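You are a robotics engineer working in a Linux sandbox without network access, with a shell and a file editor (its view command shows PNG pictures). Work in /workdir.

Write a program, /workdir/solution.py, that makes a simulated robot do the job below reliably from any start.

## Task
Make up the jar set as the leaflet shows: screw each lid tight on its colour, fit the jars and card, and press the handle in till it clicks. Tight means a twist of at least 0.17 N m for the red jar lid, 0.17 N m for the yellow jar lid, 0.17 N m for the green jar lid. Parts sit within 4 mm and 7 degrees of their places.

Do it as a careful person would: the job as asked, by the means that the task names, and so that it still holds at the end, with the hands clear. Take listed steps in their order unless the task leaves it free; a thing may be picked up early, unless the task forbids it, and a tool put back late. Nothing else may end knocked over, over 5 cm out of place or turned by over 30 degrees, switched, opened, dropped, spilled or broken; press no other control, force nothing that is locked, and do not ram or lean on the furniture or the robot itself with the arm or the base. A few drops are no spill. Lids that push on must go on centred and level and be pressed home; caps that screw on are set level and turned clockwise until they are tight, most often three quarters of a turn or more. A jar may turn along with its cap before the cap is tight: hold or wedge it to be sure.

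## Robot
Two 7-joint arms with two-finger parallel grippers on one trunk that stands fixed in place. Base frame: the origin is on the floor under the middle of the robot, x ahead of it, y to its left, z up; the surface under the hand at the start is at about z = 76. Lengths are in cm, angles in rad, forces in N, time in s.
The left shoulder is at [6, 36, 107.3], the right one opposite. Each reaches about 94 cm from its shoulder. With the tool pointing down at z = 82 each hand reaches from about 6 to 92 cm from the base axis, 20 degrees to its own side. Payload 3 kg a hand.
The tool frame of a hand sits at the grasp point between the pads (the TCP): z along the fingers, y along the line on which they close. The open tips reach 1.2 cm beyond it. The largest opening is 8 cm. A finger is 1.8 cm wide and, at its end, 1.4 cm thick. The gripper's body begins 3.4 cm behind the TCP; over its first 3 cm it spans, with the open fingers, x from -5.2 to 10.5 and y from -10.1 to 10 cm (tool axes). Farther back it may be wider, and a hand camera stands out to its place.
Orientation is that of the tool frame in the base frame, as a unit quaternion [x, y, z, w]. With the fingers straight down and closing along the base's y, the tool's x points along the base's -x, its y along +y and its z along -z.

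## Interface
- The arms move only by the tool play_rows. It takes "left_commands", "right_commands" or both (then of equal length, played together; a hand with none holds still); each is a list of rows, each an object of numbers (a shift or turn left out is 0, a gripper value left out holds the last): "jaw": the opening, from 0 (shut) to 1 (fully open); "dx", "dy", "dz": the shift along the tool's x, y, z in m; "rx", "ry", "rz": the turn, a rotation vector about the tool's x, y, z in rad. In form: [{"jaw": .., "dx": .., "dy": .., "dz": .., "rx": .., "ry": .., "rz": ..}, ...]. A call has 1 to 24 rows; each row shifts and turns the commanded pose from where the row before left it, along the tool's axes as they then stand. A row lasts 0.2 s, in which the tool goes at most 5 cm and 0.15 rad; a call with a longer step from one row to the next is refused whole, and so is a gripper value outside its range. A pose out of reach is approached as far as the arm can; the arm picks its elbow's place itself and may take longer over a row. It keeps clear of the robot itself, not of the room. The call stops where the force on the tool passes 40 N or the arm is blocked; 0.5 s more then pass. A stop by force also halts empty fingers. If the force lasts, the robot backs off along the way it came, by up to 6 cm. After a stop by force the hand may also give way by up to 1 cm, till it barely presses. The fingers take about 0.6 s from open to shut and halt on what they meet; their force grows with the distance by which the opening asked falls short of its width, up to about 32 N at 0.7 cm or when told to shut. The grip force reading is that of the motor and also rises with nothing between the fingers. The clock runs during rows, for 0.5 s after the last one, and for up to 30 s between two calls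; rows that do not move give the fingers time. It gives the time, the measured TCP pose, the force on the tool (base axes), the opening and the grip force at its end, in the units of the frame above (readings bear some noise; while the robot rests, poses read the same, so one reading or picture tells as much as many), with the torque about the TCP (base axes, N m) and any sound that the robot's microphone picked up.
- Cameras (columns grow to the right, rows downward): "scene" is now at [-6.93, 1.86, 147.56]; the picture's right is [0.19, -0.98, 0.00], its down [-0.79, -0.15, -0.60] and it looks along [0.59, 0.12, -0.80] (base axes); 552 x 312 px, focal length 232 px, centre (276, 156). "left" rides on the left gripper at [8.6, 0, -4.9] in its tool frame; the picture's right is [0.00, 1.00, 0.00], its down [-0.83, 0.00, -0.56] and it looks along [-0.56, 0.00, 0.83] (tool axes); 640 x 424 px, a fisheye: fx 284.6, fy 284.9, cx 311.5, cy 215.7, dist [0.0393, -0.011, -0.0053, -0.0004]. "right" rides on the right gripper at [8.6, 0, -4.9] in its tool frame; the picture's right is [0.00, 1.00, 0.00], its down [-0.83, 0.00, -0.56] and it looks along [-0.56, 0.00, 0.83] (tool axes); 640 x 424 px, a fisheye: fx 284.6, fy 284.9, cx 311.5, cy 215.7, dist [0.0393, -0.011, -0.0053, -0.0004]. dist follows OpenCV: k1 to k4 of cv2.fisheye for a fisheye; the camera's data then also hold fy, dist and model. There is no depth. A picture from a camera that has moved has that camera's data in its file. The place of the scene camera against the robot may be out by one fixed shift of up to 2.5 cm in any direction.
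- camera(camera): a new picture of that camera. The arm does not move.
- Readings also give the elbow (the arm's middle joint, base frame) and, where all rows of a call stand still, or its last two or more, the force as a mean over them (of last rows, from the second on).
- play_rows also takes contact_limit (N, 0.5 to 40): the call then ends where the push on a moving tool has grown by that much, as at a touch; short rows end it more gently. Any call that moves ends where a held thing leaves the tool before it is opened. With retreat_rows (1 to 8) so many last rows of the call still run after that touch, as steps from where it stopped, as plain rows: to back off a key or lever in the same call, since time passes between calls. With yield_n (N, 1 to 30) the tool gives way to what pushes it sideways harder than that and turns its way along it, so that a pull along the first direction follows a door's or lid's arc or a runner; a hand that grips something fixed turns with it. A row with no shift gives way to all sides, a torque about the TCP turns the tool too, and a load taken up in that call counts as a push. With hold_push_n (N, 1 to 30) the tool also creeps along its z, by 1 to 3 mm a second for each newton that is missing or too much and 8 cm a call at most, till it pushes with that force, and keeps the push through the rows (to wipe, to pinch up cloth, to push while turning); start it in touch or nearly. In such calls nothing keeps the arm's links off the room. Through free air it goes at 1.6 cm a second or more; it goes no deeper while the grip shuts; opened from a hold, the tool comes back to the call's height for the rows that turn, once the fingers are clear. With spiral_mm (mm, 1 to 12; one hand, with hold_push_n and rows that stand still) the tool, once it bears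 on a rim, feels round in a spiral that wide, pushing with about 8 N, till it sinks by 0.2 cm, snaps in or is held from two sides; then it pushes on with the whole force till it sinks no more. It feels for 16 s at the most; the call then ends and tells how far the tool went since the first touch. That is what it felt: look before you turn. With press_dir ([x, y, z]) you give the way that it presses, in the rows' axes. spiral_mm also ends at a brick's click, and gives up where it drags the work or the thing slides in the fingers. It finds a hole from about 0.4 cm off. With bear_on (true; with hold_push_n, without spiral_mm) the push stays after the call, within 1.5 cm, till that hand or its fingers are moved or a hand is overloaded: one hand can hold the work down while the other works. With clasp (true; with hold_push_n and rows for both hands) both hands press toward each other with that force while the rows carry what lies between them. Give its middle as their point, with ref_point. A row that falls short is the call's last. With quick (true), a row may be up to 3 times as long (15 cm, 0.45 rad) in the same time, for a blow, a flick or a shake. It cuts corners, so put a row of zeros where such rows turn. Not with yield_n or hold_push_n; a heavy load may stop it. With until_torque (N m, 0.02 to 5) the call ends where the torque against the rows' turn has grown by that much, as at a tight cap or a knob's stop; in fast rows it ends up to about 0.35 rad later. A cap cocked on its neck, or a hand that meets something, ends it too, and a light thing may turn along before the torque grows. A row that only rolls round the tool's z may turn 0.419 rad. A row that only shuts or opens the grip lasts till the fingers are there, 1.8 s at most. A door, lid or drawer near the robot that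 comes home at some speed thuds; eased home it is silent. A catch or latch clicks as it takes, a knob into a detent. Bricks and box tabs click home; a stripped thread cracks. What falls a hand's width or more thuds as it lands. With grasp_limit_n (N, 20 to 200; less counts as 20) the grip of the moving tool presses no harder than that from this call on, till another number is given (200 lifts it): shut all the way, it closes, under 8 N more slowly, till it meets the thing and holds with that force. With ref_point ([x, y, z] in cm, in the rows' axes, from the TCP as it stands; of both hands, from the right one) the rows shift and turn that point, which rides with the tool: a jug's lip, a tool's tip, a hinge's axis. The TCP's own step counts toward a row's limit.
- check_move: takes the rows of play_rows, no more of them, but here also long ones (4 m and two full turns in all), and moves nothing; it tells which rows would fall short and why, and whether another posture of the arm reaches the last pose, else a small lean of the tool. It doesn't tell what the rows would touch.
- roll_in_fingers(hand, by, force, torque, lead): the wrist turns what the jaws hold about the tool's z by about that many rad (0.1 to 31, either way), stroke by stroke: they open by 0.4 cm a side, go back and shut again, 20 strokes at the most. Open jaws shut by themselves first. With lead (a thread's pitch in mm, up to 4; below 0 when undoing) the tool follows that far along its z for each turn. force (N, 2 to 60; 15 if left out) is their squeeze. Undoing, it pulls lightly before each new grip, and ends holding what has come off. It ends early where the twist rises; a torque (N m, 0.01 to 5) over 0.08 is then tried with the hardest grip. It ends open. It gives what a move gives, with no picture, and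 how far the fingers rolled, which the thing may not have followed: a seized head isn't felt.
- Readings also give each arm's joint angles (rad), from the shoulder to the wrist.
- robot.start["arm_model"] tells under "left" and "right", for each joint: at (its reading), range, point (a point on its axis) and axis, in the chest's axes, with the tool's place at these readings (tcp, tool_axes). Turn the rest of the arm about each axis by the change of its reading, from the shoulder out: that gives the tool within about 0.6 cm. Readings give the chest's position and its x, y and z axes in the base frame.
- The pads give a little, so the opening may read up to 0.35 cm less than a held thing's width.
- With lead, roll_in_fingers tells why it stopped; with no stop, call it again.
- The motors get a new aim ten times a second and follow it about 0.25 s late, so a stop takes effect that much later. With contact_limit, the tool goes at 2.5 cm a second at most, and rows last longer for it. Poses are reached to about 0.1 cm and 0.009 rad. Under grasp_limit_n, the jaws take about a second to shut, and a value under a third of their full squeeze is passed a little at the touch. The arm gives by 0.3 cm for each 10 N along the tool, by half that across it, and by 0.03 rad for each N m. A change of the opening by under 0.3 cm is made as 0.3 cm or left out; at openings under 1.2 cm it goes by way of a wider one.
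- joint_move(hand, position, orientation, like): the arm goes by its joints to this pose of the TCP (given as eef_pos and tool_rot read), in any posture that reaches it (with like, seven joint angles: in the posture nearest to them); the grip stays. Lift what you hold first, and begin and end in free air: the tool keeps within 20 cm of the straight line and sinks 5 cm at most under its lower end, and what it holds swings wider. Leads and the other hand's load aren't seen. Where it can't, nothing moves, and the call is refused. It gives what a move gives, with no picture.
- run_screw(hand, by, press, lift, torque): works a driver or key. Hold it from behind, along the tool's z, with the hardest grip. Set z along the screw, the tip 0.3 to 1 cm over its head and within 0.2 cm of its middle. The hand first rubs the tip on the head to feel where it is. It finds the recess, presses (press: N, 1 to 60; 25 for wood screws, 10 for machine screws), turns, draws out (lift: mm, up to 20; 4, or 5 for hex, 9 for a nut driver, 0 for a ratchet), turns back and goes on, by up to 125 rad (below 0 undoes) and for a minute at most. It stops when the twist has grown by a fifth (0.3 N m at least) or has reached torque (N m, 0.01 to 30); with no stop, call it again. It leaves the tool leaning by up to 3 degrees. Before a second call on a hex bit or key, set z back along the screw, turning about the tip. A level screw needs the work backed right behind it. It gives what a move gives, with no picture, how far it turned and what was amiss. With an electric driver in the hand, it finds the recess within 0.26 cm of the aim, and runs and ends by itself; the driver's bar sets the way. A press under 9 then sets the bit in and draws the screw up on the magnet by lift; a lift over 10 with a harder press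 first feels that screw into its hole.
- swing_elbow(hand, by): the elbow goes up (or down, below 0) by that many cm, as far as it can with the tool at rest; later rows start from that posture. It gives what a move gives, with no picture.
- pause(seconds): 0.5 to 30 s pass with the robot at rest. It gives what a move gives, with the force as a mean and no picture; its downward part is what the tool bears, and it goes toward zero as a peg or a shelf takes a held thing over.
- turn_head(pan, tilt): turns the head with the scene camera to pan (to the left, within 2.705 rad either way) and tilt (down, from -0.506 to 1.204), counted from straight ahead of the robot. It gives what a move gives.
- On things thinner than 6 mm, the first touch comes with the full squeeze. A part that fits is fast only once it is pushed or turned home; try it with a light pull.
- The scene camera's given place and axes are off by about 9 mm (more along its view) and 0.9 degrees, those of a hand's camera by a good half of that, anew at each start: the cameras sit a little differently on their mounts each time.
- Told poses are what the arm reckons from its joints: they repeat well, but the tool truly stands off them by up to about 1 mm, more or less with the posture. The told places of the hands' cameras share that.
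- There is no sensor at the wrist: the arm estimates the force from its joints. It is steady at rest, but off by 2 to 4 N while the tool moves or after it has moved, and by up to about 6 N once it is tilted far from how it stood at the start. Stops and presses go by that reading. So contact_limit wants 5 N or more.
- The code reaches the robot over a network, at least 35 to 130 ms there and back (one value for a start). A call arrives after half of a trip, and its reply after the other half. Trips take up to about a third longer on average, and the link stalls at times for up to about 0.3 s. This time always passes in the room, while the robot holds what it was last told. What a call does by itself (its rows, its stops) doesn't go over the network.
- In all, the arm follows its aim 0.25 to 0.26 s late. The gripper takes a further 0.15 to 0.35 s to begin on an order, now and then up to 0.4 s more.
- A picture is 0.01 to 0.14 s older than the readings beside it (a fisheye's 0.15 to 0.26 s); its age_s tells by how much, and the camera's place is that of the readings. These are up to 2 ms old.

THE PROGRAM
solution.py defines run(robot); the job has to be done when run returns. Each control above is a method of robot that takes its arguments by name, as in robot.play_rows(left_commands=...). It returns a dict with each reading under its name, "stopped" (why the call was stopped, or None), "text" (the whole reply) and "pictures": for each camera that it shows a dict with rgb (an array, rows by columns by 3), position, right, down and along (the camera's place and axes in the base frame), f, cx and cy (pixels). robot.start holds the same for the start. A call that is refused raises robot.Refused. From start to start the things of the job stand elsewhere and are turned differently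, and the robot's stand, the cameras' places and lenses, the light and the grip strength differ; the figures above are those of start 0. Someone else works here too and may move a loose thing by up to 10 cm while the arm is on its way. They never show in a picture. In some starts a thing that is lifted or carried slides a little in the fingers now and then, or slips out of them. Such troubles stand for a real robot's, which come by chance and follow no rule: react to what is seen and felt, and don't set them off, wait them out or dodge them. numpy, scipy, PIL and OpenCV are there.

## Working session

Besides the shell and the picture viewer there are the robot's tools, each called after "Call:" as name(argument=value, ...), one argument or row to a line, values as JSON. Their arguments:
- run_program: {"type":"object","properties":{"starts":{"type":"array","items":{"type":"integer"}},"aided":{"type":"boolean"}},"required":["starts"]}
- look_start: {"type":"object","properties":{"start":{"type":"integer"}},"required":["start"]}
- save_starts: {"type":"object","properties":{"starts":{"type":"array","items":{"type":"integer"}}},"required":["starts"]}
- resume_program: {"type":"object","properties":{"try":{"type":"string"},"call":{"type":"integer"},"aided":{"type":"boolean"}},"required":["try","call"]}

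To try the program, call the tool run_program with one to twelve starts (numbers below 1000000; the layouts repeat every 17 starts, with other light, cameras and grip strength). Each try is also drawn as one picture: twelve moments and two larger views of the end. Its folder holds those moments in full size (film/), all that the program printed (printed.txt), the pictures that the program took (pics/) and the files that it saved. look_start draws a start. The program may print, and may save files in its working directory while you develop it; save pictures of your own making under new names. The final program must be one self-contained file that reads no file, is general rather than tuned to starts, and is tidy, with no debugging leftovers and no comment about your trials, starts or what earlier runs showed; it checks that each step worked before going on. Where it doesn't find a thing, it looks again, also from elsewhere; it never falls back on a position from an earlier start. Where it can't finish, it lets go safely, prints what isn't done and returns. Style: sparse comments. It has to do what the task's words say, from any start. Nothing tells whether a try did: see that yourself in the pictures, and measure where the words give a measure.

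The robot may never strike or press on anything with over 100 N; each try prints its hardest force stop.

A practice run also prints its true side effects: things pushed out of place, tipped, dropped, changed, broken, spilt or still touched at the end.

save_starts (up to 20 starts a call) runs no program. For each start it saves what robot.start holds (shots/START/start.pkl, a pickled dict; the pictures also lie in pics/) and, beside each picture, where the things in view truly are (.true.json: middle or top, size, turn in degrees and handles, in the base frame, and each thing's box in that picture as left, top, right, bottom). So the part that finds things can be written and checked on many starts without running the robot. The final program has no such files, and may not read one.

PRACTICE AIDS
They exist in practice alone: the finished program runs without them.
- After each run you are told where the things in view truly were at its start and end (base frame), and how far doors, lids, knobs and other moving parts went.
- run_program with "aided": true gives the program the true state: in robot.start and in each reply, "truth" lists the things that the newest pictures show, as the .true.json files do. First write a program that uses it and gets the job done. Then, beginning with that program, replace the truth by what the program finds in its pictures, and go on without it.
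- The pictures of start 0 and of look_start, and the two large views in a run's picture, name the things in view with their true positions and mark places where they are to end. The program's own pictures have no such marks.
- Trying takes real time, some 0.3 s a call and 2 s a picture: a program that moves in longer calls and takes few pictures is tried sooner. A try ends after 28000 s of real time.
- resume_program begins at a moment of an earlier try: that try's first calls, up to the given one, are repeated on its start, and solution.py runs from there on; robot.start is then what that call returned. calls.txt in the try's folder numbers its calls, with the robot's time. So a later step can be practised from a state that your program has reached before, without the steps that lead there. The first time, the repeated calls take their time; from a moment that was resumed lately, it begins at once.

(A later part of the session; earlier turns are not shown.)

```bash
cd /workdir && cat runs/062_start7008/debug.txt | tail -100; cat dev/ex17.py
```

```text
[4]     start [65.3   9.68 85.6 ] yaw -68.4 F [ 0.9 -1.   0.9] T [ 0.01  0.07 -0.12] w 4.89 [ 0.09  0.61  0.36  1.82 -0.3   0.76 -0.59] 
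[6]     carrier ([67.1, 16.1, 78.4], -113.0, 0)
[6]     green jar ([65.3, 9.6, 81.3], 65.0, 0)
[6]     green lid ([65.3, 9.6, 84.7], 35.0, 0)
[6]     yellow lid ([68.0, 15.7, 84.5], -98.0, 0)
[7]     0 [65.32  9.67 85.59] yaw -68.5 F [-1.5  0.5  8.6] T [ 0.04  0.15 -0.13] w 4.89 [ 0.09  0.62  0.36  1.82 -0.3   0.76 -0.59] 
[8]     11 [65.35  9.64 85.58] yaw -79.3 F [-0.2  1.5  8.6] T [ 0.06  0.33 -0.07] w 4.89 [ 0.06  0.62  0.39  1.81 -0.33  0.77 -0.76] 
[9]     22 [65.37  9.64 85.58] yaw -90.4 F [ 0.   2.2 12.2] T [ 0.05  0.32 -0.14] w 4.89 [ 0.03  0.63  0.42  1.81 -0.36  0.77 -0.93] 
[10]     29 [65.38  9.64 85.57] yaw -97.4 F [-0.3  2.4 12.2] T [ 0.06  0.2  -0.03] w 4.89 [ 0.01  0.64  0.45  1.81 -0.38  0.78 -1.04] 
[11]     36 [65.39  9.64 85.57] yaw -104.5 F [ 0.6  1.6 11.1] T [0.21 0.23 0.15] w 4.89 [-0.01  0.64  0.47  1.81 -0.4   0.78 -1.16] 
[12]     43 [65.39  9.64 85.56] yaw -111.6 F [ 0.7  0.3 10.3] T [0.23 0.1  0.08] w 4.89 [-0.03  0.65  0.49  1.81 -0.42  0.78 -1.27] 
[13]     50 [65.4   9.63 85.55] yaw -118.7 F [-0.5  1.9 11.6] T [0.04 0.09 0.04] w 4.89 [-0.05  0.66  0.51  1.81 -0.44  0.79 -1.38] 
[14]     52.5 [65.4   9.63 85.55] yaw -121.1 F [-0.8  2.5 11.6] T [-0.12  0.05  0.01] w 4.89 [-0.05  0.66  0.52  1.81 -0.45  0.79 -1.42] 
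[15]     55.0 [65.4   9.63 85.54] yaw -123.5 F [-0.1  1.5 10.4] T [-0.02  0.1  -0.01] w 4.89 [-0.06  0.66  0.53  1.81 -0.45  0.79 -1.46] 
[16]     57.5 [65.4   9.63 85.54] yaw -126.2 F [-0.7  0.5 10.8] T [0.03 0.12 0.02] w 4.89 [-0.09  0.67  0.56  1.8  -0.48  0.8  -1.49] 
[17]     60.0 [65.4   9.63 85.54] yaw -128.3 F [-0.3  0.5 12.7] T [-0.02  0.25  0.12] w 4.89 [-0.09  0.68  0.57  1.8  -0.49  0.8  -1.52] 
[18]     62.5 [65.41  9.63 85.53] yaw -130.9 F [-0.2 -0.4 12. ] T [0.01 0.26 0.18] w 4.89 [-0.1   0.68  0.57  1.8  -0.5   0.8  -1.56] 
[19]     65.0 [65.41  9.62 85.53] yaw -133.6 F [ 0.   0.2 12. ] T [0.03 0.3  0.15] w 4.89 [-0.11  0.68  0.58  1.8  -0.51  0.81 -1.6 ] 
[20]     67.5 [65.41  9.62 85.53] yaw -136.2 F [ 0.3  0.2 12.7] T [0.19 0.28 0.08] w 4.89 [-0.12  0.68  0.59  1.8  -0.51  0.81 -1.64] 
[21]     70.0 [65.39  9.63 85.53] yaw -138.4 F [ 0.7  1.9 11.2] T [0.22 0.34 0.17] w 4.89 [-0.12  0.69  0.6   1.8  -0.52  0.81 -1.68] 
[22]     72.5 [65.41  9.61 85.52] yaw -140.8 F [-1.4  1.  11.6] T [0.07 0.21 0.07] w 4.89 [-0.13  0.69  0.6   1.8  -0.53  0.81 -1.72] 
[23]     75.0 [65.42  9.61 85.52] yaw -143.6 F [-1.5 -0.8 14.2] T [ 0.31  0.21 -0.08] w 4.89 [-0.13  0.69  0.61  1.8  -0.53  0.81 -1.76] 
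[24]     77.5 [65.42  9.6  85.52] yaw -146.2 F [-0.2  0.  12.3] T [ 0.28  0.38 -0.02] w 4.89 [-0.14  0.7   0.62  1.8  -0.54  0.81 -1.8 ] 
[25]     82.5 [65.42  9.6  85.51] yaw -150.7 F [-1.4  0.  12.4] T [ 0.36  0.19 -0.07] w 4.89 [-0.15  0.7   0.63  1.8  -0.55  0.82 -1.87] 
[26]     87.5 [65.43  9.6  85.51] yaw -156.1 F [-0.3 -1.   9.2] T [ 0.39  0.18 -0.04] w 4.89 [-0.16  0.71  0.65  1.8  -0.57  0.82 -1.96] 
[27]     92.5 [65.43  9.59 85.5 ] yaw -161.0 F [ 0.9  0.6 10.5] T [ 0.27  0.13 -0.06] w 4.89 [-0.18  0.72  0.66  1.8  -0.58  0.83 -2.04] 
[29]     carrier ([67.1, 16.1, 78.4], -113.0, 0)
[29]     green jar ([65.4, 9.6, 81.3], 64.0, 0)
[29]     green lid ([65.4, 9.6, 84.6], -58.0, 0)
[29]     yellow lid ([68.0, 15.7, 84.5], -98.0, 0)
[30]     up [65.3   9.66 85.51] yaw -161.0 F [ 3.2 -0.5 -0.1] T [ 0.1   0.03 -0.06] w 4.89 [-0.18  0.71  0.67  1.8  -0.58  0.83 -2.04] 
[33]     carrier ([67.1, 16.1, 78.4], -113.0, 0)
[33]     green jar ([65.3, 9.6, 81.3], 64.0, 0)
[33]     green lid ([65.3, 9.6, 84.6], -58.0, 0)
[33]     yellow lid ([67.9, 15.7, 84.5], -98.0, 0)


def run(robot):
    start = robot.pause(seconds=0.5)
    start['pictures'] = {c: robot.camera(camera=c)['pictures'][c] for c in ('scene', 'left', 'right')}
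    robot.start = start
    job = Job(robot)
    arm = job.arms[0]
    def show(tag):
        r = job.link.reading
        print('   ', tag, arm.pose[:3, 3], 'yaw %.1f' % yaw_of(arm.pose @ DOWN), 'F', np.array(r['left_contact_force']), 'T', np.array(r['left_ft_torque']), 'w', arm.width, np.array(arm.joints), job.link.heard)
    def truth():
        robot.camera(camera='left'); robot.camera(camera='scene')
        for k in ('carrier', 'green jar', 'green lid', 'yellow lid'):
            t = REC.truth.get(NAMES[k]); print('   ', k, t and (t['centre'], t['yaw'], t['tilt']))
    show('start'); truth()
    start, axis, angle, press = arm.aim, shift(*arm.aim[:2, 3]), 0, 0.4
    def tool(angle, press):
        return axis @ flat(0, 0, -press - THREAD * angle / 360, -angle) @ inv(axis) @ start
    job.move(arm, tool(0, press), step=0.2); show(0)
    for d in [11, 11] + [7] * 4 + [2.5] * 11 + [5] * 3:
        angle += d
        press = np.clip(press + (LID_PUSH - arm.push) / 50, 0.15, 0.9)
        job.move(arm, tool(angle, press), turn=0.09); show(angle)
    truth()
    job.move(arm, tool(angle, 0), step=0.25); show('up')
    arm.jaws(6); truth()
```

```bash
cd /workdir && wc -l src/* && cat src/g_job.py
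```

```text
   87 src/a_geom.py
  240 src/b_shapes.py
  436 src/c_vision.py
  152 src/d_arm.py
   84 src/e_parts.py
  443 src/f_cell.py
  461 src/g_job.py
 1903 total


# ---------------------------------------------------------------- the job

LID_PUSH, TWIST_NOISE, FIRM_EXCESS = 12, 0.18, 0.9
CARD_HOPS = ((0, 0), (0.27, 0), (-0.27, 0), (0, 0.15), (0, -0.15), (0.55, 0), (-0.55, 0))
OVERHANG, RUB_LAG = 2.8, np.array([0.18, 0.18, 0.05])
TRIES = 12


class Job(Cell):
    """The steps of the leaflet."""

    # ------------------------------------------------------------ the carrier

    def courses(self, name, carrier):
        """The poses that a part goes through at the carrier, for each way round that it may go in."""
        part = PARTS[name]
        if name == 'card':
            steps = [shift(z=0.7) @ spin('x', 10) @ shift(z=z) for z in (1.5, -0.7, 8)]
            return carrier @ part.seat @ np.array([steps])
        if name.endswith('lid'):
            steps = [shift(z=2.2) @ spin('z', 45), *(spin('z', angle) for angle in (45, 22, 0, -22, -45))]
            return carrier @ part.seat @ attitudes(360, 180)[:, None] @ np.array(steps)
        return carrier @ part.seat @ part.turns[:, None] @ np.array([shift(z=3.2), np.eye(4)])

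    def spared(self, name):
        """Lids and card go in closer to the set than its rough outline allows."""
        return ['carrier'] if name == 'card' or name.endswith('lid') else []

    def suits(self, name, carrier, most):
        """Whether the carrier would stand firm there, with the part in reach of its seat."""
        if tilt_of(carrier) > 3 or not self.on_board(carrier, grid((-PITCH, PITCH), (0,), (0,)), 2):
            return False
        before = self.where['carrier']
        self.note('carrier', carrier)
        ways = self.ways(name, self.courses(name, carrier), self.spared(name))
        self.note('carrier', before)
        return bool(ways) and ways[0][0] < most

    def slides(self):
        """The free ways along which the carrier can be slid to a place on the board, shortest first."""
        now, others = self.where['carrier'], self.obstacles('carrier')
        level = flat(*now[:2, 3], BOARD_TOP, yaw_of(now))
        steps = grid(np.arange(-18, 19, 3), np.arange(-36, 37, 4), np.radians(np.arange(-150, 151, 25)))
        for step in steps[np.argsort(np.linalg.norm(steps * (1, 1, 12), axis=1))]:
            slide = slid(level, np.zeros(3), *step)
            if self.on_board(slide[-1], grid((-10, 10), (-5, 5), (0,))):
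                room = CARRIER.bulk.gap(slide, others)
                if room[-1] > 2 and room.min() > min(room[0], 1) - 0.01:
                    yield slide[::3]

    def bring_carrier(self, name):
        """Slide the carrier to the nearest place that suits the part, if it doesn't stand at one."""
        for most in (4.5, 9):
            if self.suits(name, self.where['carrier'], most):
                return
            if any(self.suits(name, slide[-1], most - 1.5) and self.drag(slide) for slide in self.slides()):
                return
        if self.ways(name, self.where[name] @ PARTS[name].turns[:, None]):
            self.make_room('carrier', 10)
        else:
            self.make_room(name, 5)
            if name.endswith('lid'):
                self.dislodge(name)
        raise Trouble('there is no way to take it to the carrier')

    def make_room(self, middle, room):
        """Move the nearest loose jar or lid away from a thing, if there is one within that room round it."""
        bulk = PARTS[middle].shape.bulk.at(self.where[middle])
        gaps = {name: PARTS[name].shape.bulk.gap(pose, bulk)[0] for name, pose in self.where.items()
                if name.endswith(('jar', 'lid')) and name not in (middle, *self.riders) and tilt_of(pose) < 35}
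        for name in sorted((name for name in gaps if gaps[name] < room), key=gaps.get):
            places = self.free_places(name, avoid=Solid(bulk.frames, bulk.halves + room))
            if self.ways(name, places[:, None]):
                arm, number = self.take(name, places[:, None])
                self.set_down(arm, places[number])
                raise Trouble(f'the {name} was in the way')

    def drag(self, slide):
        """Move the carrier through the poses, by a wall of its own or by a jar in it."""
        now = self.where['carrier']
        jars = [inside for name, inside in self.riders.items()
                if name.endswith('jar') and not (name == 'yellow jar' and 'card' in self.riders)]
        grips = [Grip(moved(jar, (0, 0, 5)), 5.05, 7.0, heading, cost=abs(jar[0, 3]) / 6)
                 for jar in jars for heading in (0, 180)] or WALL_GRIPS
        paths = np.array([np.array([now, *slide]) @ grip.pose for grip in grips])
        cost, arm, number = self.easiest(paths, grips[0].opening, self.obstacles('carrier'), [g.cost for g in grips])
        if cost > 7:
            return False
        print('   drag %.1f' % grips[number].pose[0, 3], arm.name, slide[-1][:2, 3] - now[:2, 3], round(yaw_of(slide[-1]) - yaw_of(now)))  #D
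        self.grasp(arm, 'carrier', grips[number])
        self.move(arm, *(shift(z=0 if jars else 0.6) @ slide @ inv(arm.held)), step=1, turn=0.06)
        if not jars:
            self.lower(arm, slide[-1])
        self.release(arm, 1.6, 7)
        self.note('carrier', slide[-1])
        self.inspect(arm, arm.pose)
        return True

    def inspect(self, arm, tool, sides=1):
        """Look at the set from beside the tool's pose, where hand and load hide little of it; gives the pictures."""
        carrier = self.where['carrier']
        turn = spin('z', wrap(yaw_of(carrier) - yaw_of(tool @ DOWN), 180))
        lifted = shift(*tool[:2, 3], max(tool[2, 3] + 7, 94)) @ turn @ shift(*-tool[:3, 3]) @ tool
        aside = (13 if arm.load == 'handle' else 9) * carrier[:3, 1]
        poses = np.array([arm.within_reach(shift(*side * aside) @ lifted) for side in (-1, 1)])
        cost = np.minimum(arm.strain(poses), 9) + self.cramp(poses, OPEN, self.obstacles(arm.load))
        cost += apart(poses, arm.pose) / 9 - np.abs((inv(carrier) @ poses)[:, 1, 3])
        views = [self.look_from(arm, pose) for pose in poses[np.argsort(cost)[:sides]]]
        there = self.confirm('carrier', views)
        if there:
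            self.refit_riders(views)
        elif there is False or arm.load != 'handle':
            self.search('carrier')
        return views

    # ------------------------------------------------------------ fallen parts

    def stand_up(self, name):
        """Set a fallen thing upright on a free place; one that lies awkwardly is first laid down more handily."""
        grips, places = PARTS[name].righting, self.free_places(name)
        awkward = not any(way[0] < 9 for way in self.ways(name, places[:, None], grips=grips)[:1])
        if awkward:
            places = self.halfway_places(name)
            if not self.ways(name, places[:, None], grips=grips):
                self.dislodge(name)
        arm, number = self.take(name, places[:, None], grips=grips)
        self.set_down(arm, places[number])
        if awkward:
            raise Trouble('it had fallen over', name)

    def halfway_places(self, name):
        """The free places from which a lying thing could most easily be stood up."""
        part = PARTS[name]
        places = self.free_places(name, part.halfway)
        grips = np.array([grip.pose for grip in part.righting if tilt_of(grip.pose @ DOWN) < 60])
        tools = places[:, None, None] @ part.turns[:, None] @ grips
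        cost = np.minimum(*(arm.strain(tools) for arm in self.arms))
        cost += self.cramp(tools, part.righting[0].opening, self.obstacles(name))
        return places[np.argsort(cost.min((1, 2)))[:30]]

    def pulls(self, name):
        """Short slides on the board, those first that lead away from other things and towards the robot."""
        shape, others = PARTS[name].shape, self.obstacles(name)
        pulls = [slid(self.where[name], shape.middle, *step[:2], 0) for step in ring(4.5, 0, 12)[1:]]
        return sorted((pull for pull in pulls if self.on_board(pull[-1], shape.middle[None], 1)),
                      key=lambda pull: 0.2 * pull[-1, 0, 3] - min(shape.bulk.gap(pull[-1], others)[0], 3))

    def draw(self, name, slides, point, opening):
        """Draw a thing, with the fingertips on this point of it, along the first of the slides that is free."""
        others = self.obstacles(name)
        for lean, slide in itertools.product((0, 25, -25), slides):
            room = PARTS[name].shape.bulk.gap(slide, others)
            if room.min() > min(room[0], 0.5) - 0.1:
                tips = shift(*point) @ attitudes(360, 30) @ DOWN @ spin('y', lean) @ shift(z=-1.2)
                paths = slide @ inv(self.where[name]) @ tips[:, None]
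                cost, arm, number = self.easiest(shift(z=1) @ paths, opening, others)
                if cost < 7:
                    print('   slide', lean, arm.name, '%.1f' % cost, slide[-1][:2, 3] - self.where[name][:2, 3])  #D
                    self.rub(arm, name, paths[number, ::3], opening)
                    self.where[name] = slide[-1]
                    return
        raise Trouble('there is no room to slide it')

    def dislodge(self, name):
        """Draw a thing out from where the fingers can't get round it."""
        pose, shape = self.where[name], PARTS[name].shape
        middle = moved(pose, (11.05, 0, 11) if name == 'handle' else shape.middle)
        self.draw(name, self.pulls(name), (*middle[:2], moved(pose, shape.edges[:, 0])[:, 2].max()), 0)
        raise Trouble('it was hemmed in', name)

    def raise_card(self):
        """A card is only taken by its faces: slide its foot over the board's front edge and tip it up there."""
        for _ in range(10):
            card = inv(self.board) @ self.where['card']
            level = abs(card[2, 1]) > 0.99 and card[2, 3] < 0.5
            print('   card at %.2f %.1f' % (card[0, 3] + BOARD_HALF[0], np.degrees(math.atan2(card[1, 2], card[0, 2]))), level)  #D
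            overhang = -BOARD_HALF[0] - card[0, 3]
            if 2.2 < overhang < 4 and abs(card[1, 2]) < 0.2 and card[0, 2] > 0.8 and not level:
                return self.lever_card(self.board @ shift(-BOARD_HALF[0], card[1, 3] + card[1, 2] * overhang), overhang)
            self.slide_card(level)
            views = self.search('card')
            if tilt_of(self.where['card']) < 35:
                raise Trouble('it stands upright after all')
            self.board = fit(BOARD, self.board, views, reach=0.15, turn=0.2).pose
        raise Trouble('it does not slide to the edge')

    def slide_card(self, level):
        """Slide the card towards the edge, foot first, or else away from whatever is next to it."""
        card, others = self.where['card'], self.obstacles('card')
        middle, turn = moved(card, CARD.middle), -math.atan2(*(inv(self.board) @ card)[1::-1, 2])
        line = CARD_HEIGHT / 2 - OVERHANG - BOARD_HALF[0] + 4 * (abs(turn) > 1.6)
        brinks = moved(self.board, grid([line], np.arange(-27, 33, 1.5), [0]))
        brinks = np.insert(brinks, 0, brinks[0] + self.board[:3, 1] * ((middle - brinks[0]) @ self.board[:3, 1]), 0)
        brinks = brinks[hand(OPEN).gap([flat(*brink, 90) @ shift(z=1) @ DOWN for brink in brinks], others) > 1]
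        steps = [np.append(way[:2], np.clip(turn, -1.6, 1.6)) for way in sorted(brinks - middle, key=np.linalg.norm)]
        slides = [slid(card, CARD.middle, *step + np.clip(step, -RUB_LAG, RUB_LAG)) for step in steps if level]
        downhill = card[:3, 1] * np.sign(card[2, 1]) * (1, 1, 0)
        self.draw('card', slides + self.pulls('card'), middle + downhill + (0, 0, 0.1), 2.6 * level)

    def lever_card(self, edge, overhang):
        """Push the foot of the card in along the cloth, until the card stands against the side of the board."""
        corners = [shift(x - 0.9, 0, z + 0.4) for x, z in ((-overhang - 0.7, 0), (-1.0, 0.04), (-0.2, 0.1))]
        paths = edge @ np.array(corners) @ attitudes(360, 180)[:, None] @ DOWN
        cost, arm, number = self.easiest(shift(z=1) @ paths, 0, self.obstacles('card'))
        if cost > 9:
            raise Trouble('there is no room to lever it up')
        path = self.touch_down(arm, 'card', paths[number], 0)
        self.move(arm, *path, step=0.2)
        print('   lever', (inv(edge) @ arm.pose)[:3, 3], (inv(edge) @ path[-1])[:3, 3], arm.link.reading[arm.name + '_contact_force'])  #D
        self.move(arm, shift(*-0.6 * edge[:3, 0]) @ arm.aim, step=0.06)
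        self.move(arm, shift(z=6) @ arm.aim, step=1)
        arm.rest()
        self.where['card'] = edge @ flat(-0.15, 0, -0.9, -90) @ spin('x', -3)

    def nudge_card(self):
        """Push a card that rides on an end wall of its slot to the middle."""
        seat = self.seat('card')
        card = inv(seat) @ self.where['card']
        side = np.sign(card[0, 3])
        touch = shift(*moved(card, (3.9 * side, -0.6, 2.6))) @ spin('x', 10) @ shift(z=1.2)
        steps = np.array([shift(x * side, 0, z) for x, z in ((0.6, 3.5), (0.6, 0), (-abs(card[0, 3]) - 0.15, 0))])
        paths = seat @ steps @ touch @ attitudes(360, 180)[:, None] @ DOWN
        cost, arm, number = self.easiest(paths, 0, self.obstacles('carrier', 'card'))
        if cost > 12:
            raise Trouble('it sits askew, out of reach')
        above, beside, home = paths[number]
        self.travel(arm, above, 0)
        if not self.move(arm, beside, step=0.5, contact_limit=6):
            self.move(arm, home, beside, step=0.2)
        self.move(arm, above, step=1)
        self.verify(arm, 'card', seat)

    # ------------------------------------------------------------ the steps

    def pick(self, name):
        """Get a part into a hand that can fit it; gives the arm and the number of the part's course."""
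        for arm in self.arms:
            if arm.load == name:
                tools = self.courses(name, self.where['carrier']) @ inv(arm.held)
                others = self.obstacles(name, *self.spared(name))
                cost = (arm.strain(tools) + self.cramp(tools, arm.grip.width + 0.8, others)).max(1)
                if cost.min() < 12 and arm.grip in PARTS[name].grips:
                    return arm, cost.argmin()
                self.stow(arm)
        if tilt_of(self.where[name]) > 35:
            self.raise_card() if name == 'card' else self.stand_up(name)
        self.bring_carrier(name)
        if name == 'handle':
            # Once held, the handle hides the sockets.
            courses = self.courses(name, self.where['carrier'])
            for _, arm, grip, _, number in self.ways(name, courses)[:1]:
                self.inspect(arm, shift(z=-3) @ courses[number, 1] @ grip.pose, 2)
        arm, number = self.take(name, self.courses(name, self.where['carrier']), self.spared(name))
        if name == 'handle':
            self.bring_inboard(arm)
        return arm, number

    def bring_inboard(self, arm):
        """The holder stands by the table's edge: carry the handle in over the board before lifting it high."""
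        inward = -self.board[:3, 1] * np.sign((inv(self.board) @ arm.aim)[1, 3])
        way = np.array([shift(*inward * far) @ shift(z=3) @ arm.aim for far in range(0, 15)])
        body = hand(arm.width) + HANDLE.bulk.at(arm.held)
        free = (body.gap(way, self.obstacles('handle', 'holder')) > 1) & (arm.strain(way) < 6)
        self.move(arm, way[0], way[np.cumprod(free[1:]).sum()], step=1.5)

    def fetch(self, name):
        """Bring a part above its seat; gives the arm and the part's course."""
        arm, number = self.pick(name)
        course = self.courses(name, np.eye(4))[number]
        for attempt in range(3):
            before = self.where['carrier']
            views = self.inspect(arm, before @ course[0] @ inv(arm.held))
            carrier = self.where['carrier']
            self.check_load(arm, views[0])
            self.travel(arm, carrier @ course[0] @ inv(arm.held))
            views.append(arm.look(self.board))
            self.check_load(arm, views[-1])
            if self.confirm('carrier', views[-1:], wide=False) is not False or attempt and apart(before, carrier) < 0.3:
                self.note('carrier', carrier)
                self.confirm('carrier', views, wide=False)
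                return arm, self.where['carrier'] @ course
        raise Trouble('the carrier is not where it was seen')

    def verify(self, arm, name, pose):
        """Make sure that a part which was let go at this pose sits in its seat."""
        self.where[name] = pose
        views = self.inspect(arm, shift(z=-5) @ arm.pose)
        if name == 'card':
            fits = self.seat_matches(name, views)
            found = self.accept(name, views, fits[:1], fits[1:])
        else:
            found = self.confirm(name, views, STANDING)
        if not (found and self.in_seat(name)):
            self.search(name)
        if not self.in_seat(name):
            raise Trouble('it does not sit in its place')

    def fit_jar(self, name):
        if self.in_seat(name):
            return
        arm, course = self.fetch(name)
        if not self.feel_in(arm, course[1], 3.2, 0.5, HOPS[:5]):
            raise Trouble('it does not go into its pocket')
        self.release(arm, 1.6, 5)
        self.verify(arm, name, course[1])

    def screw_lid(self, name):
        jar = name.replace('lid', 'jar')
        if self.in_seat(name, 0.8):
            arm, number = self.take(name, self.courses(name, self.where['carrier']), self.spared(name))
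            heading = yaw_of(self.courses(name, self.where['carrier'])[number, 0])
        else:
            arm, course = self.fetch(name)
            heading = yaw_of(course[0])
            if not self.feel_in(arm, flat(*moved(self.where[jar], (0, 0, LID_ON)), heading), 1.2, 0.35):
                raise Trouble('it does not sit down on the neck')
        arm.load, neck, axis = None, self.where[jar][2, 3], (arm.pose @ arm.held)[:2, 3]
        for total in range(0, 1080, 90):
            self.where[name] = flat(*axis, neck + max(LID_ON - THREAD * total / 360, LID_TIGHT), heading)
            if total or abs(wrap(yaw_of(arm.pose @ arm.held) - heading)) > 10:
                arm.jaws(6)
                arm.rest()
                self.move(arm, self.where[name] @ arm.grip.pose)
                self.shut(arm, name, arm.grip.width)
            if self.stroke(arm, name, shift(*axis)):
                self.release(arm, 1.1, 6)
                return self.verify(arm, name, flat(*axis, neck + LID_TIGHT))
        raise Trouble('it does not get tight', name)

    def stroke(self, arm, name, axis):
        """Turn a gripped lid by up to a quarter; tells whether it is tight.

        A push holds the carrier still, so that the twist can rise well clear of the reading's noise.
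        What it exceeds the usual reading by, beyond that noise, is summed over the last steps.
        """
        start, angle, press, rise, excess = arm.aim, 0, 0.4, 0.0, 0.0

        def tool(angle, press):
            return axis @ flat(0, 0, -press - THREAD * angle / 360, -angle) @ inv(axis) @ start
        self.move(arm, tool(0, press), step=0.2)
        while excess < FIRM_EXCESS and angle < (105 if excess else 88):
            angle += 2.5 if excess else 7 if rise > 0.1 else 11
            press = np.clip(press + (LID_PUSH - arm.push) / 50, 0.15, 0.9)
            if self.move(arm, tool(angle, press), turn=0.09):
                raise Trouble('the hand met something', name)
            rise = arm.torque - np.median(arm.twists[-45:])
            excess = max(excess + rise - TWIST_NOISE, 0)
            arm.twists.append(arm.torque)
            screwlog(self, arm, name, angle)  #D
        if excess < FIRM_EXCESS:
            self.move(arm, tool(angle, 0), step=0.25)
            return False
        # Without the push, the jar turns back with its lid to the middle of its play.
        self.move(arm, tool(angle - 1, 0), tool(angle - 4.5, 0), step=0.25, turn=0.02)
        return True

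    def feel_rim(self, arm, rim):
        """The camera has the card edge-on, so how low it hangs in the fingers is felt on the rim of its slot."""
        self.move(arm, rim @ shift(z=1) @ inv(arm.held), step=1)
        arm.rest()
        sag = self.lower(arm, rim, 0.4)
        print('   sag %.2f' % sag)  #D
        arm.held = arm.held @ shift(z=-max(sag, -0.05))
        self.move(arm, rim @ shift(z=0.8) @ inv(arm.held), step=1)

    def fit_card(self, name):
        if self.in_seat(name):
            return
        if self.in_seat(name, 1.4, 1.6, 25):
            return self.nudge_card()
        arm, course = self.fetch(name)
        self.feel_rim(arm, course[1] @ shift(0, -0.35, SLOT_DEPTH))
        if not self.feel_in(arm, course[1], 2.2, 0.72, CARD_HOPS):
            self.stow(arm)
            raise Trouble('it does not go into its slot')
        self.release(arm, 0.6, 7)
        self.verify(arm, name, self.seat(name))

    def fit_handle(self, name):
        if self.in_seat(name, 1.0):
            arm, _ = self.take(name, self.where[name][None, None])
        else:
            self.link.heard = ''
            arm, course = self.fetch(name)
            if not self.feel_in(arm, course[1], 3.2, 0.9):
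                raise Trouble('it does not go into its sockets')
        seat = shift(z=self.seat(name)[2, 3] - self.where[name][2, 3]) @ self.where[name]
        for force in (15, 25, 36):
            if 'snap' not in self.link.heard:
                self.lower(arm, seat, 2.0, force)
                print('   pressed', force, '%.2f' % (inv(seat) @ arm.pose @ arm.held)[2, 3], self.link.heard)  #D
        self.release(arm, 2, 4)
        if 'snap' not in self.link.heard:
            top = seat @ shift(z=HANDLE_HEIGHT + 1.2) @ flat(0, 0, 0, yaw_of(inv(seat) @ arm.aim @ DOWN)) @ DOWN
            self.move(arm, shift(z=1.5) @ top, opening=0)
            self.move(arm, shift(z=-2.2) @ top, step=0.3, contact_limit=40)
            self.release(arm, 2, 3)
        self.verify(arm, name, seat)
        if 'snap' not in self.link.heard:
            raise Trouble('it has not clicked')

    def persist(self, step, name):
        """Try a step until it works, unless its part stays out of sight."""
        unseen = 0
        for attempt in range(TRIES):
            try:
                for needed in ('carrier', name):
                    if needed not in self.where:
                        self.search(needed)
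                step(name)
                self.riders[name] = inv(self.where['carrier']) @ self.where[name]
                return True
            except Trouble as trouble:
                print(f'{name}: {trouble}')
                self.recover(name, attempt, trouble.lost)
            unseen += 'carrier' not in self.where or name not in self.where
            if unseen > 3:
                break
        return False

    def recover(self, name, attempt, lost):
        try:
            for arm in self.arms:
                if arm.load == 'carrier':
                    arm.load, lost = None, 'carrier'
                if not arm.load and arm.pose[2, 3] < 93:
                    arm.rest()
                    self.release(arm, max(1, 3 - arm.width), 5)
                if arm.wound:
                    self.park(arm)
                if arm.load and attempt % 3 == 2:
                    self.stow(arm)
            if attempt % 4 == 3 and not any(arm.load for arm in self.arms):
                # Something may have been mistaken for something else: find it all anew.
                self.where = {rider: self.where[rider] for rider in self.riders}
                self.survey()
            elif lost:
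                self.search(lost)
        except Trouble as trouble:
            print(f'{name}: {trouble}')

    def work(self):
        steps = [(self.fit_jar, f'{colour} jar') for colour in COLOURS]
        steps += [(self.screw_lid, f'{colour} lid') for colour in COLOURS]
        steps += [(self.fit_card, 'card'), (self.fit_handle, 'handle')]
        while steps and self.persist(*steps[0]):
            steps.pop(0)
        for arm in self.arms:
            try:
                if arm.load:
                    self.stow(arm)
                self.park(arm)
            except Trouble as trouble:
                print(f'The {arm.name} hand is not clear: {trouble}')
        print('Not done: ' + ', '.join(name for _, name in steps) if steps else 'The set is made up.')


def run(robot):
    Job(robot).work()
```

```bash
cd /workdir && cat src/d_arm.py; cat dev/brief.py; cat dev/dbg.py; ls runs | tail -30
```

```text
# ---------------------------------------------------------------- arms

OPEN = 8.0


class Link:
    """The robot, its latest readings and the sounds that it has reported."""

    def __init__(self, robot):
        self.robot, self.reading, self.heard = robot, robot.start, ''

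    def call(self, control, **arguments):
        try:
            reply = getattr(self.robot, control)(**arguments)
        except self.robot.Refused as refusal:
            raise Trouble(f'{control} was refused: {refusal}') from None
        if 'left_eef_pos' in reply:
            self.reading = reply
        self.heard += ''.join(line for line in reply['text'].splitlines() if line.startswith('heard'))
        return reply


def rows_through(start, poses):
    steps = inv(np.array([start, *poses[:-1]])) @ np.array(poses)
    rows = np.hstack([steps[:, :3, 3] / 100, rotvec(steps)])
    return [dict(zip(('dx', 'dy', 'dz', 'rx', 'ry', 'rz'), row)) for row in rows.tolist()]


class Arm:
    """An arm with its gripper and camera. Its aim is the pose that the rows so far have asked for."""

    def __init__(self, link, name):
        self.link, self.name = link, name
        self.side = 1 if name == 'left' else -1
        self.shoulder = np.add(link.reading['chest position'], (6, 36 * self.side, 0))
        self.home = flat(36, 46 * self.side, 108) @ DOWN
        self.aim, self.plain = self.pose, self.joints
        self.mount, self.seat = inv(self.pose) @ camera_pose(link.reading['pictures'][name]), np.eye(4)
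        self.load, self.held, self.grip = None, None, None
        self.twists = [0.25] * 3

    @property
    def pose(self):
        pose = shift(*self.link.reading[f'{self.name}_eef_pos'])
        pose[:3, :3] = Rotation.from_quat(self.link.reading[f'{self.name}_tool_rot']).as_matrix()
        return pose

    @property
    def width(self):
        return self.link.reading[f'{self.name}_grip_width']

    @property
    def joints(self):
        return list(self.link.reading[f'{self.name}_joint angles'])

    @property
    def parked(self):
        return apart(self.pose, self.home) < 2

    @property
    def wound(self):
        """Whether the arm has drifted into a twisted posture."""
        return abs(self.joints[2]) > 1.5 or abs(self.joints[4]) > 1.7 or self.joints[5] < 0

    @property
    def torque(self):
        """The twist against a clockwise turn, in N m."""
        return self.link.reading[f'{self.name}_ft_torque'][2]

    @property
    def push(self):
        return self.link.reading[f'{self.name}_contact_force'][2]

    def easy_heading(self, poses):
        """The heading of the hand with the wrist in the middle of its range."""
        way = poses[..., :2, 3] - 21 * poses[..., :2, 2] - self.shoulder[:2]
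        return np.degrees(np.arctan2(way[..., 1], way[..., 0])) - 45 * self.side

    def twist(self, poses):
        return wrap(yaw_of(poses @ DOWN) - self.easy_heading(poses))

    def strain(self, poses):
        """How awkward the poses are for this arm; infinite where it can't take them."""
        way = poses[..., :3, 3] - 21 * poses[..., :3, 2] - self.shoulder
        axial = np.sum(way * poses[..., :3, 2], -1)
        radial = np.sqrt(np.maximum(np.sum(way ** 2, -1) - axial ** 2, 0))
        spare, twist = 71.7 - np.hypot(axial, radial - 8.8), np.abs(self.twist(poses))
        out = np.linalg.norm(way[..., :2], axis=-1)
        span = np.hypot(out - 8.8, way[..., 2])
        forearm = np.arcsin(np.minimum((span ** 2 + 476) / (78.6 * span), 1)) - 0.21
        forearm += np.arctan2(way[..., 2], out - 8.8)
        bend = forearm - np.arctan2(np.sum(way[..., :2] * poses[..., :2, 2], -1) / out, -poses[..., 2, 2])
        cost = 3 * ramp(-spare, -6, -1) ** 2 + 3 * ramp(twist, 110, 155) ** 2 + twist / 300 + ramp(-spare, -40, 0)
        cost += 8 * ramp(-bend, -0.35, 0.35) ** 1.5
        return np.where((spare > 0.7) & (twist < 160) & (span > 20) & (bend > -0.35), cost, np.inf)

    def within_reach(self, pose):
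        way = pose[:2, 3] - self.shoulder[:2]
        return shift(*way * (np.clip(np.linalg.norm(way), 32, 75) / np.linalg.norm(way) - 1)) @ pose

    def line(self, start, end, step=3.5, turn=0.13):
        """Poses along a straight line, turning the way that the wrist can."""
        ends = np.array([start, end])
        headings = self.easy_heading(ends) + self.twist(ends)
        leans = [rotvec(spin('z', -heading) @ pose @ DOWN) for heading, pose in zip(headings, ends)]
        a, b = np.column_stack([ends[:, :3, 3], headings, leans])
        angle = abs(math.radians(b[3] - a[3])) + np.linalg.norm(b[4:] - a[4:])
        count = math.ceil(max(apart(start, end) / step, angle / turn, 1))
        return [flat(*v[:4]) @ motion([0, 0, 0, *v[4:]]) @ DOWN for v in np.linspace(a, b, count + 1)[1:]]

    def path(self, goals, *pace):
        return [pose for a, b in zip([self.aim, *goals], goals) for pose in self.line(a, b, *pace)]

    def can_pass(self, goals):
        rows = rows_through(self.aim, self.path(goals, 100, 1.4))[:24]
        return 'every row is in reach' in self.link.call('check_move', **{f'{self.name}_commands': rows})

    def play(self, rows, **options):
        return self.link.call('play_rows', **{f'{self.name}_commands': rows}, **options)['stopped']

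    def go(self, *goals, step=3.5, turn=0.13, opening=None, **options):
        """Move through the goals; gives the reason if the move was stopped."""
        poses = self.path(goals, step, turn)
        rows = rows_through(self.aim, poses)
        if opening is not None:
            rows[0]['jaw'] = opening / OPEN
        for first in range(0, len(rows), 24):
            stopped = self.play(rows[first:first + 24], **options)
            if stopped:
                self.aim = self.pose
                return stopped
        self.aim = poses[-1]
        return None

    def unwind(self):
        self.link.call('joint_move', hand=self.name, position=self.home[:3, 3].tolist(),
                       orientation=Rotation.from_matrix(self.home[:3, :3]).as_quat().tolist(), like=self.plain)
        self.rest()

    def jaws(self, opening):
        self.play([{'jaw': min(opening / OPEN, 1.0)}])

    def rest(self):
        """Let the arm come to rest in free air, and count further moves from where it truly is."""
        self.link.call('pause', seconds=0.5)
        self.aim = self.pose

    def look(self, board):
        picture = self.link.call('camera', camera=self.name)['pictures'][self.name]
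        return View(picture, self.pose @ self.mount, self.seat, self.pose, self.width).balance(board)
import sys,glob,re
for r in sys.argv[1:]:
  for d in sorted(glob.glob('/workdir/runs/'+r+'*')):
    print('==',d.split('/')[-1]); out=[]; sc=[]
    def flush():
        global sc
        if sc:
            tot=0;prev=0;L=[]
            for a,F,T in sc:
                tot+= a-prev if a>prev else a; prev=a; L.append((tot,F,T))
            out.append('tight@%d F%d max-early %.2f ['%(tot,L[-1][1],max([0]+[T for t,F,T in L if t<400]))+' '.join('%.2f'%T for t,F,T in L[-7:])+']'); sc=[]
    for l in open(d+'/debug.txt'):
        i,s=re.match(r'\[(\d+)\] (.*)',l).groups(); w=s.split()
        if w[0]=='screw': sc.append((float(w[1]),float(w[5]),float(w[7]))); continue
        if w[0]=='way':
            flush(); 
            if out: print('  ',' '.join(out))
            out=['[%s]'%i,' '.join(w[1:-3]).replace('left','L').replace('right','R').replace('grip ','g')]
        elif w[0]=='short': out.append(w[1])
        elif w[0] in('slid','pressed','drag','unwind','flip'): flush(); out.append('<'+' '.join(w)[:40]+'>')
        elif w[0]=='refound': flush(); out.append('<refound '+' '.join(w[1:]).replace('was ','')+'>')
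        elif not s.startswith(' '): flush(); out.append('!![%s] %s!!'%(i,s))
    flush(); print('  ',' '.join(out))


np.set_printoptions(precision=2, suppress=True, linewidth=200)
NAMES = {'carrier': 'wooden jar carrier', 'card': 'whale card', 'handle': 'carrying handle', 'block': 'slotted block', 'holder': 'handle holder',
         **{c + ' jar': c + ' sweet jar' for c in COLOURS}, **{c + ' lid': c + ' jar lid' for c in COLOURS}}
LOG = open('debug.txt', 'w')
_print = print
def print(*a):
    s = ' '.join(map(str, a)); LOG.write('[%d] %s\n' % (len(REC.log) - 1, s)); LOG.flush()
    if not s.startswith(' '): _print('[%d]' % (len(REC.log) - 1), s)
def error(name, pose):
    e = error_(name, pose)
    return e if e is None else '(%.2f %.2f %.2f %.1f %.1f)' % tuple(e)
def error_(name, pose):
    t = REC.truth.get(NAMES[name])
    if not t: return None
    mid = {'carrier': (0, -0.91, 1.5), 'card': (0, 0, 2.3), 'handle': (0, 0, 6.4), 'block': (0, 0, .85), 'holder': (0, 0, 1.05)}.get(name, (0, 0, 3.65) if 'jar' in name else (0, 0, .8))
    per = 90 if 'jar' in name else 360 if name in ('carrier', 'card') else 180
    return np.r_[moved(pose, np.array(mid, float)) - t['centre'], 0 if 'lid' in name else wrap(yaw_of(pose) - t['yaw'], per), tilt_of(pose) - t['tilt']]
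def check(job, tag, *names, seen=None, start=None):
    for n in names:
        was = job.where[n] if start is None else start
        REC.log[-1][2].setdefault('notes', []).append((tag, n, was.copy(), seen and seen.pose, {k: v.copy() for k, v in job.where.items()}, job.board, [a.seat for a in job.arms], dict(job.riders)))
        print('  ', tag, n, 'was', error(n, was), *(('fit', error(n, seen.pose), 'sh %.2f n %d lk %.2f' % (seen.share, seen.count, seen.looks)) if seen else ()))
def screwlog(job, arm, name, angle):
    r = job.link.reading
    print('   screw %.0f z %.2f F %.0f T %.2f' % (angle, arm.pose[2, 3], r[arm.name + '_contact_force'][2], arm.torque), job.link.heard)
055_start5011
056_start5009
057_start6000
057_start6001
057_start6002
057_start6003
057_start6004
057_start6005
057_start6006
057_start6007
057_start6008
057_start6009
057_start6010
057_start6012
058_start2016
059_start7000
059_start7001
059_start7002
059_start7003
059_start7004
059_start7005
059_start7006
059_start7007
059_start7008
059_start7009
059_start7010
059_start7011
060_start7008
061_start7008
062_start7008
```

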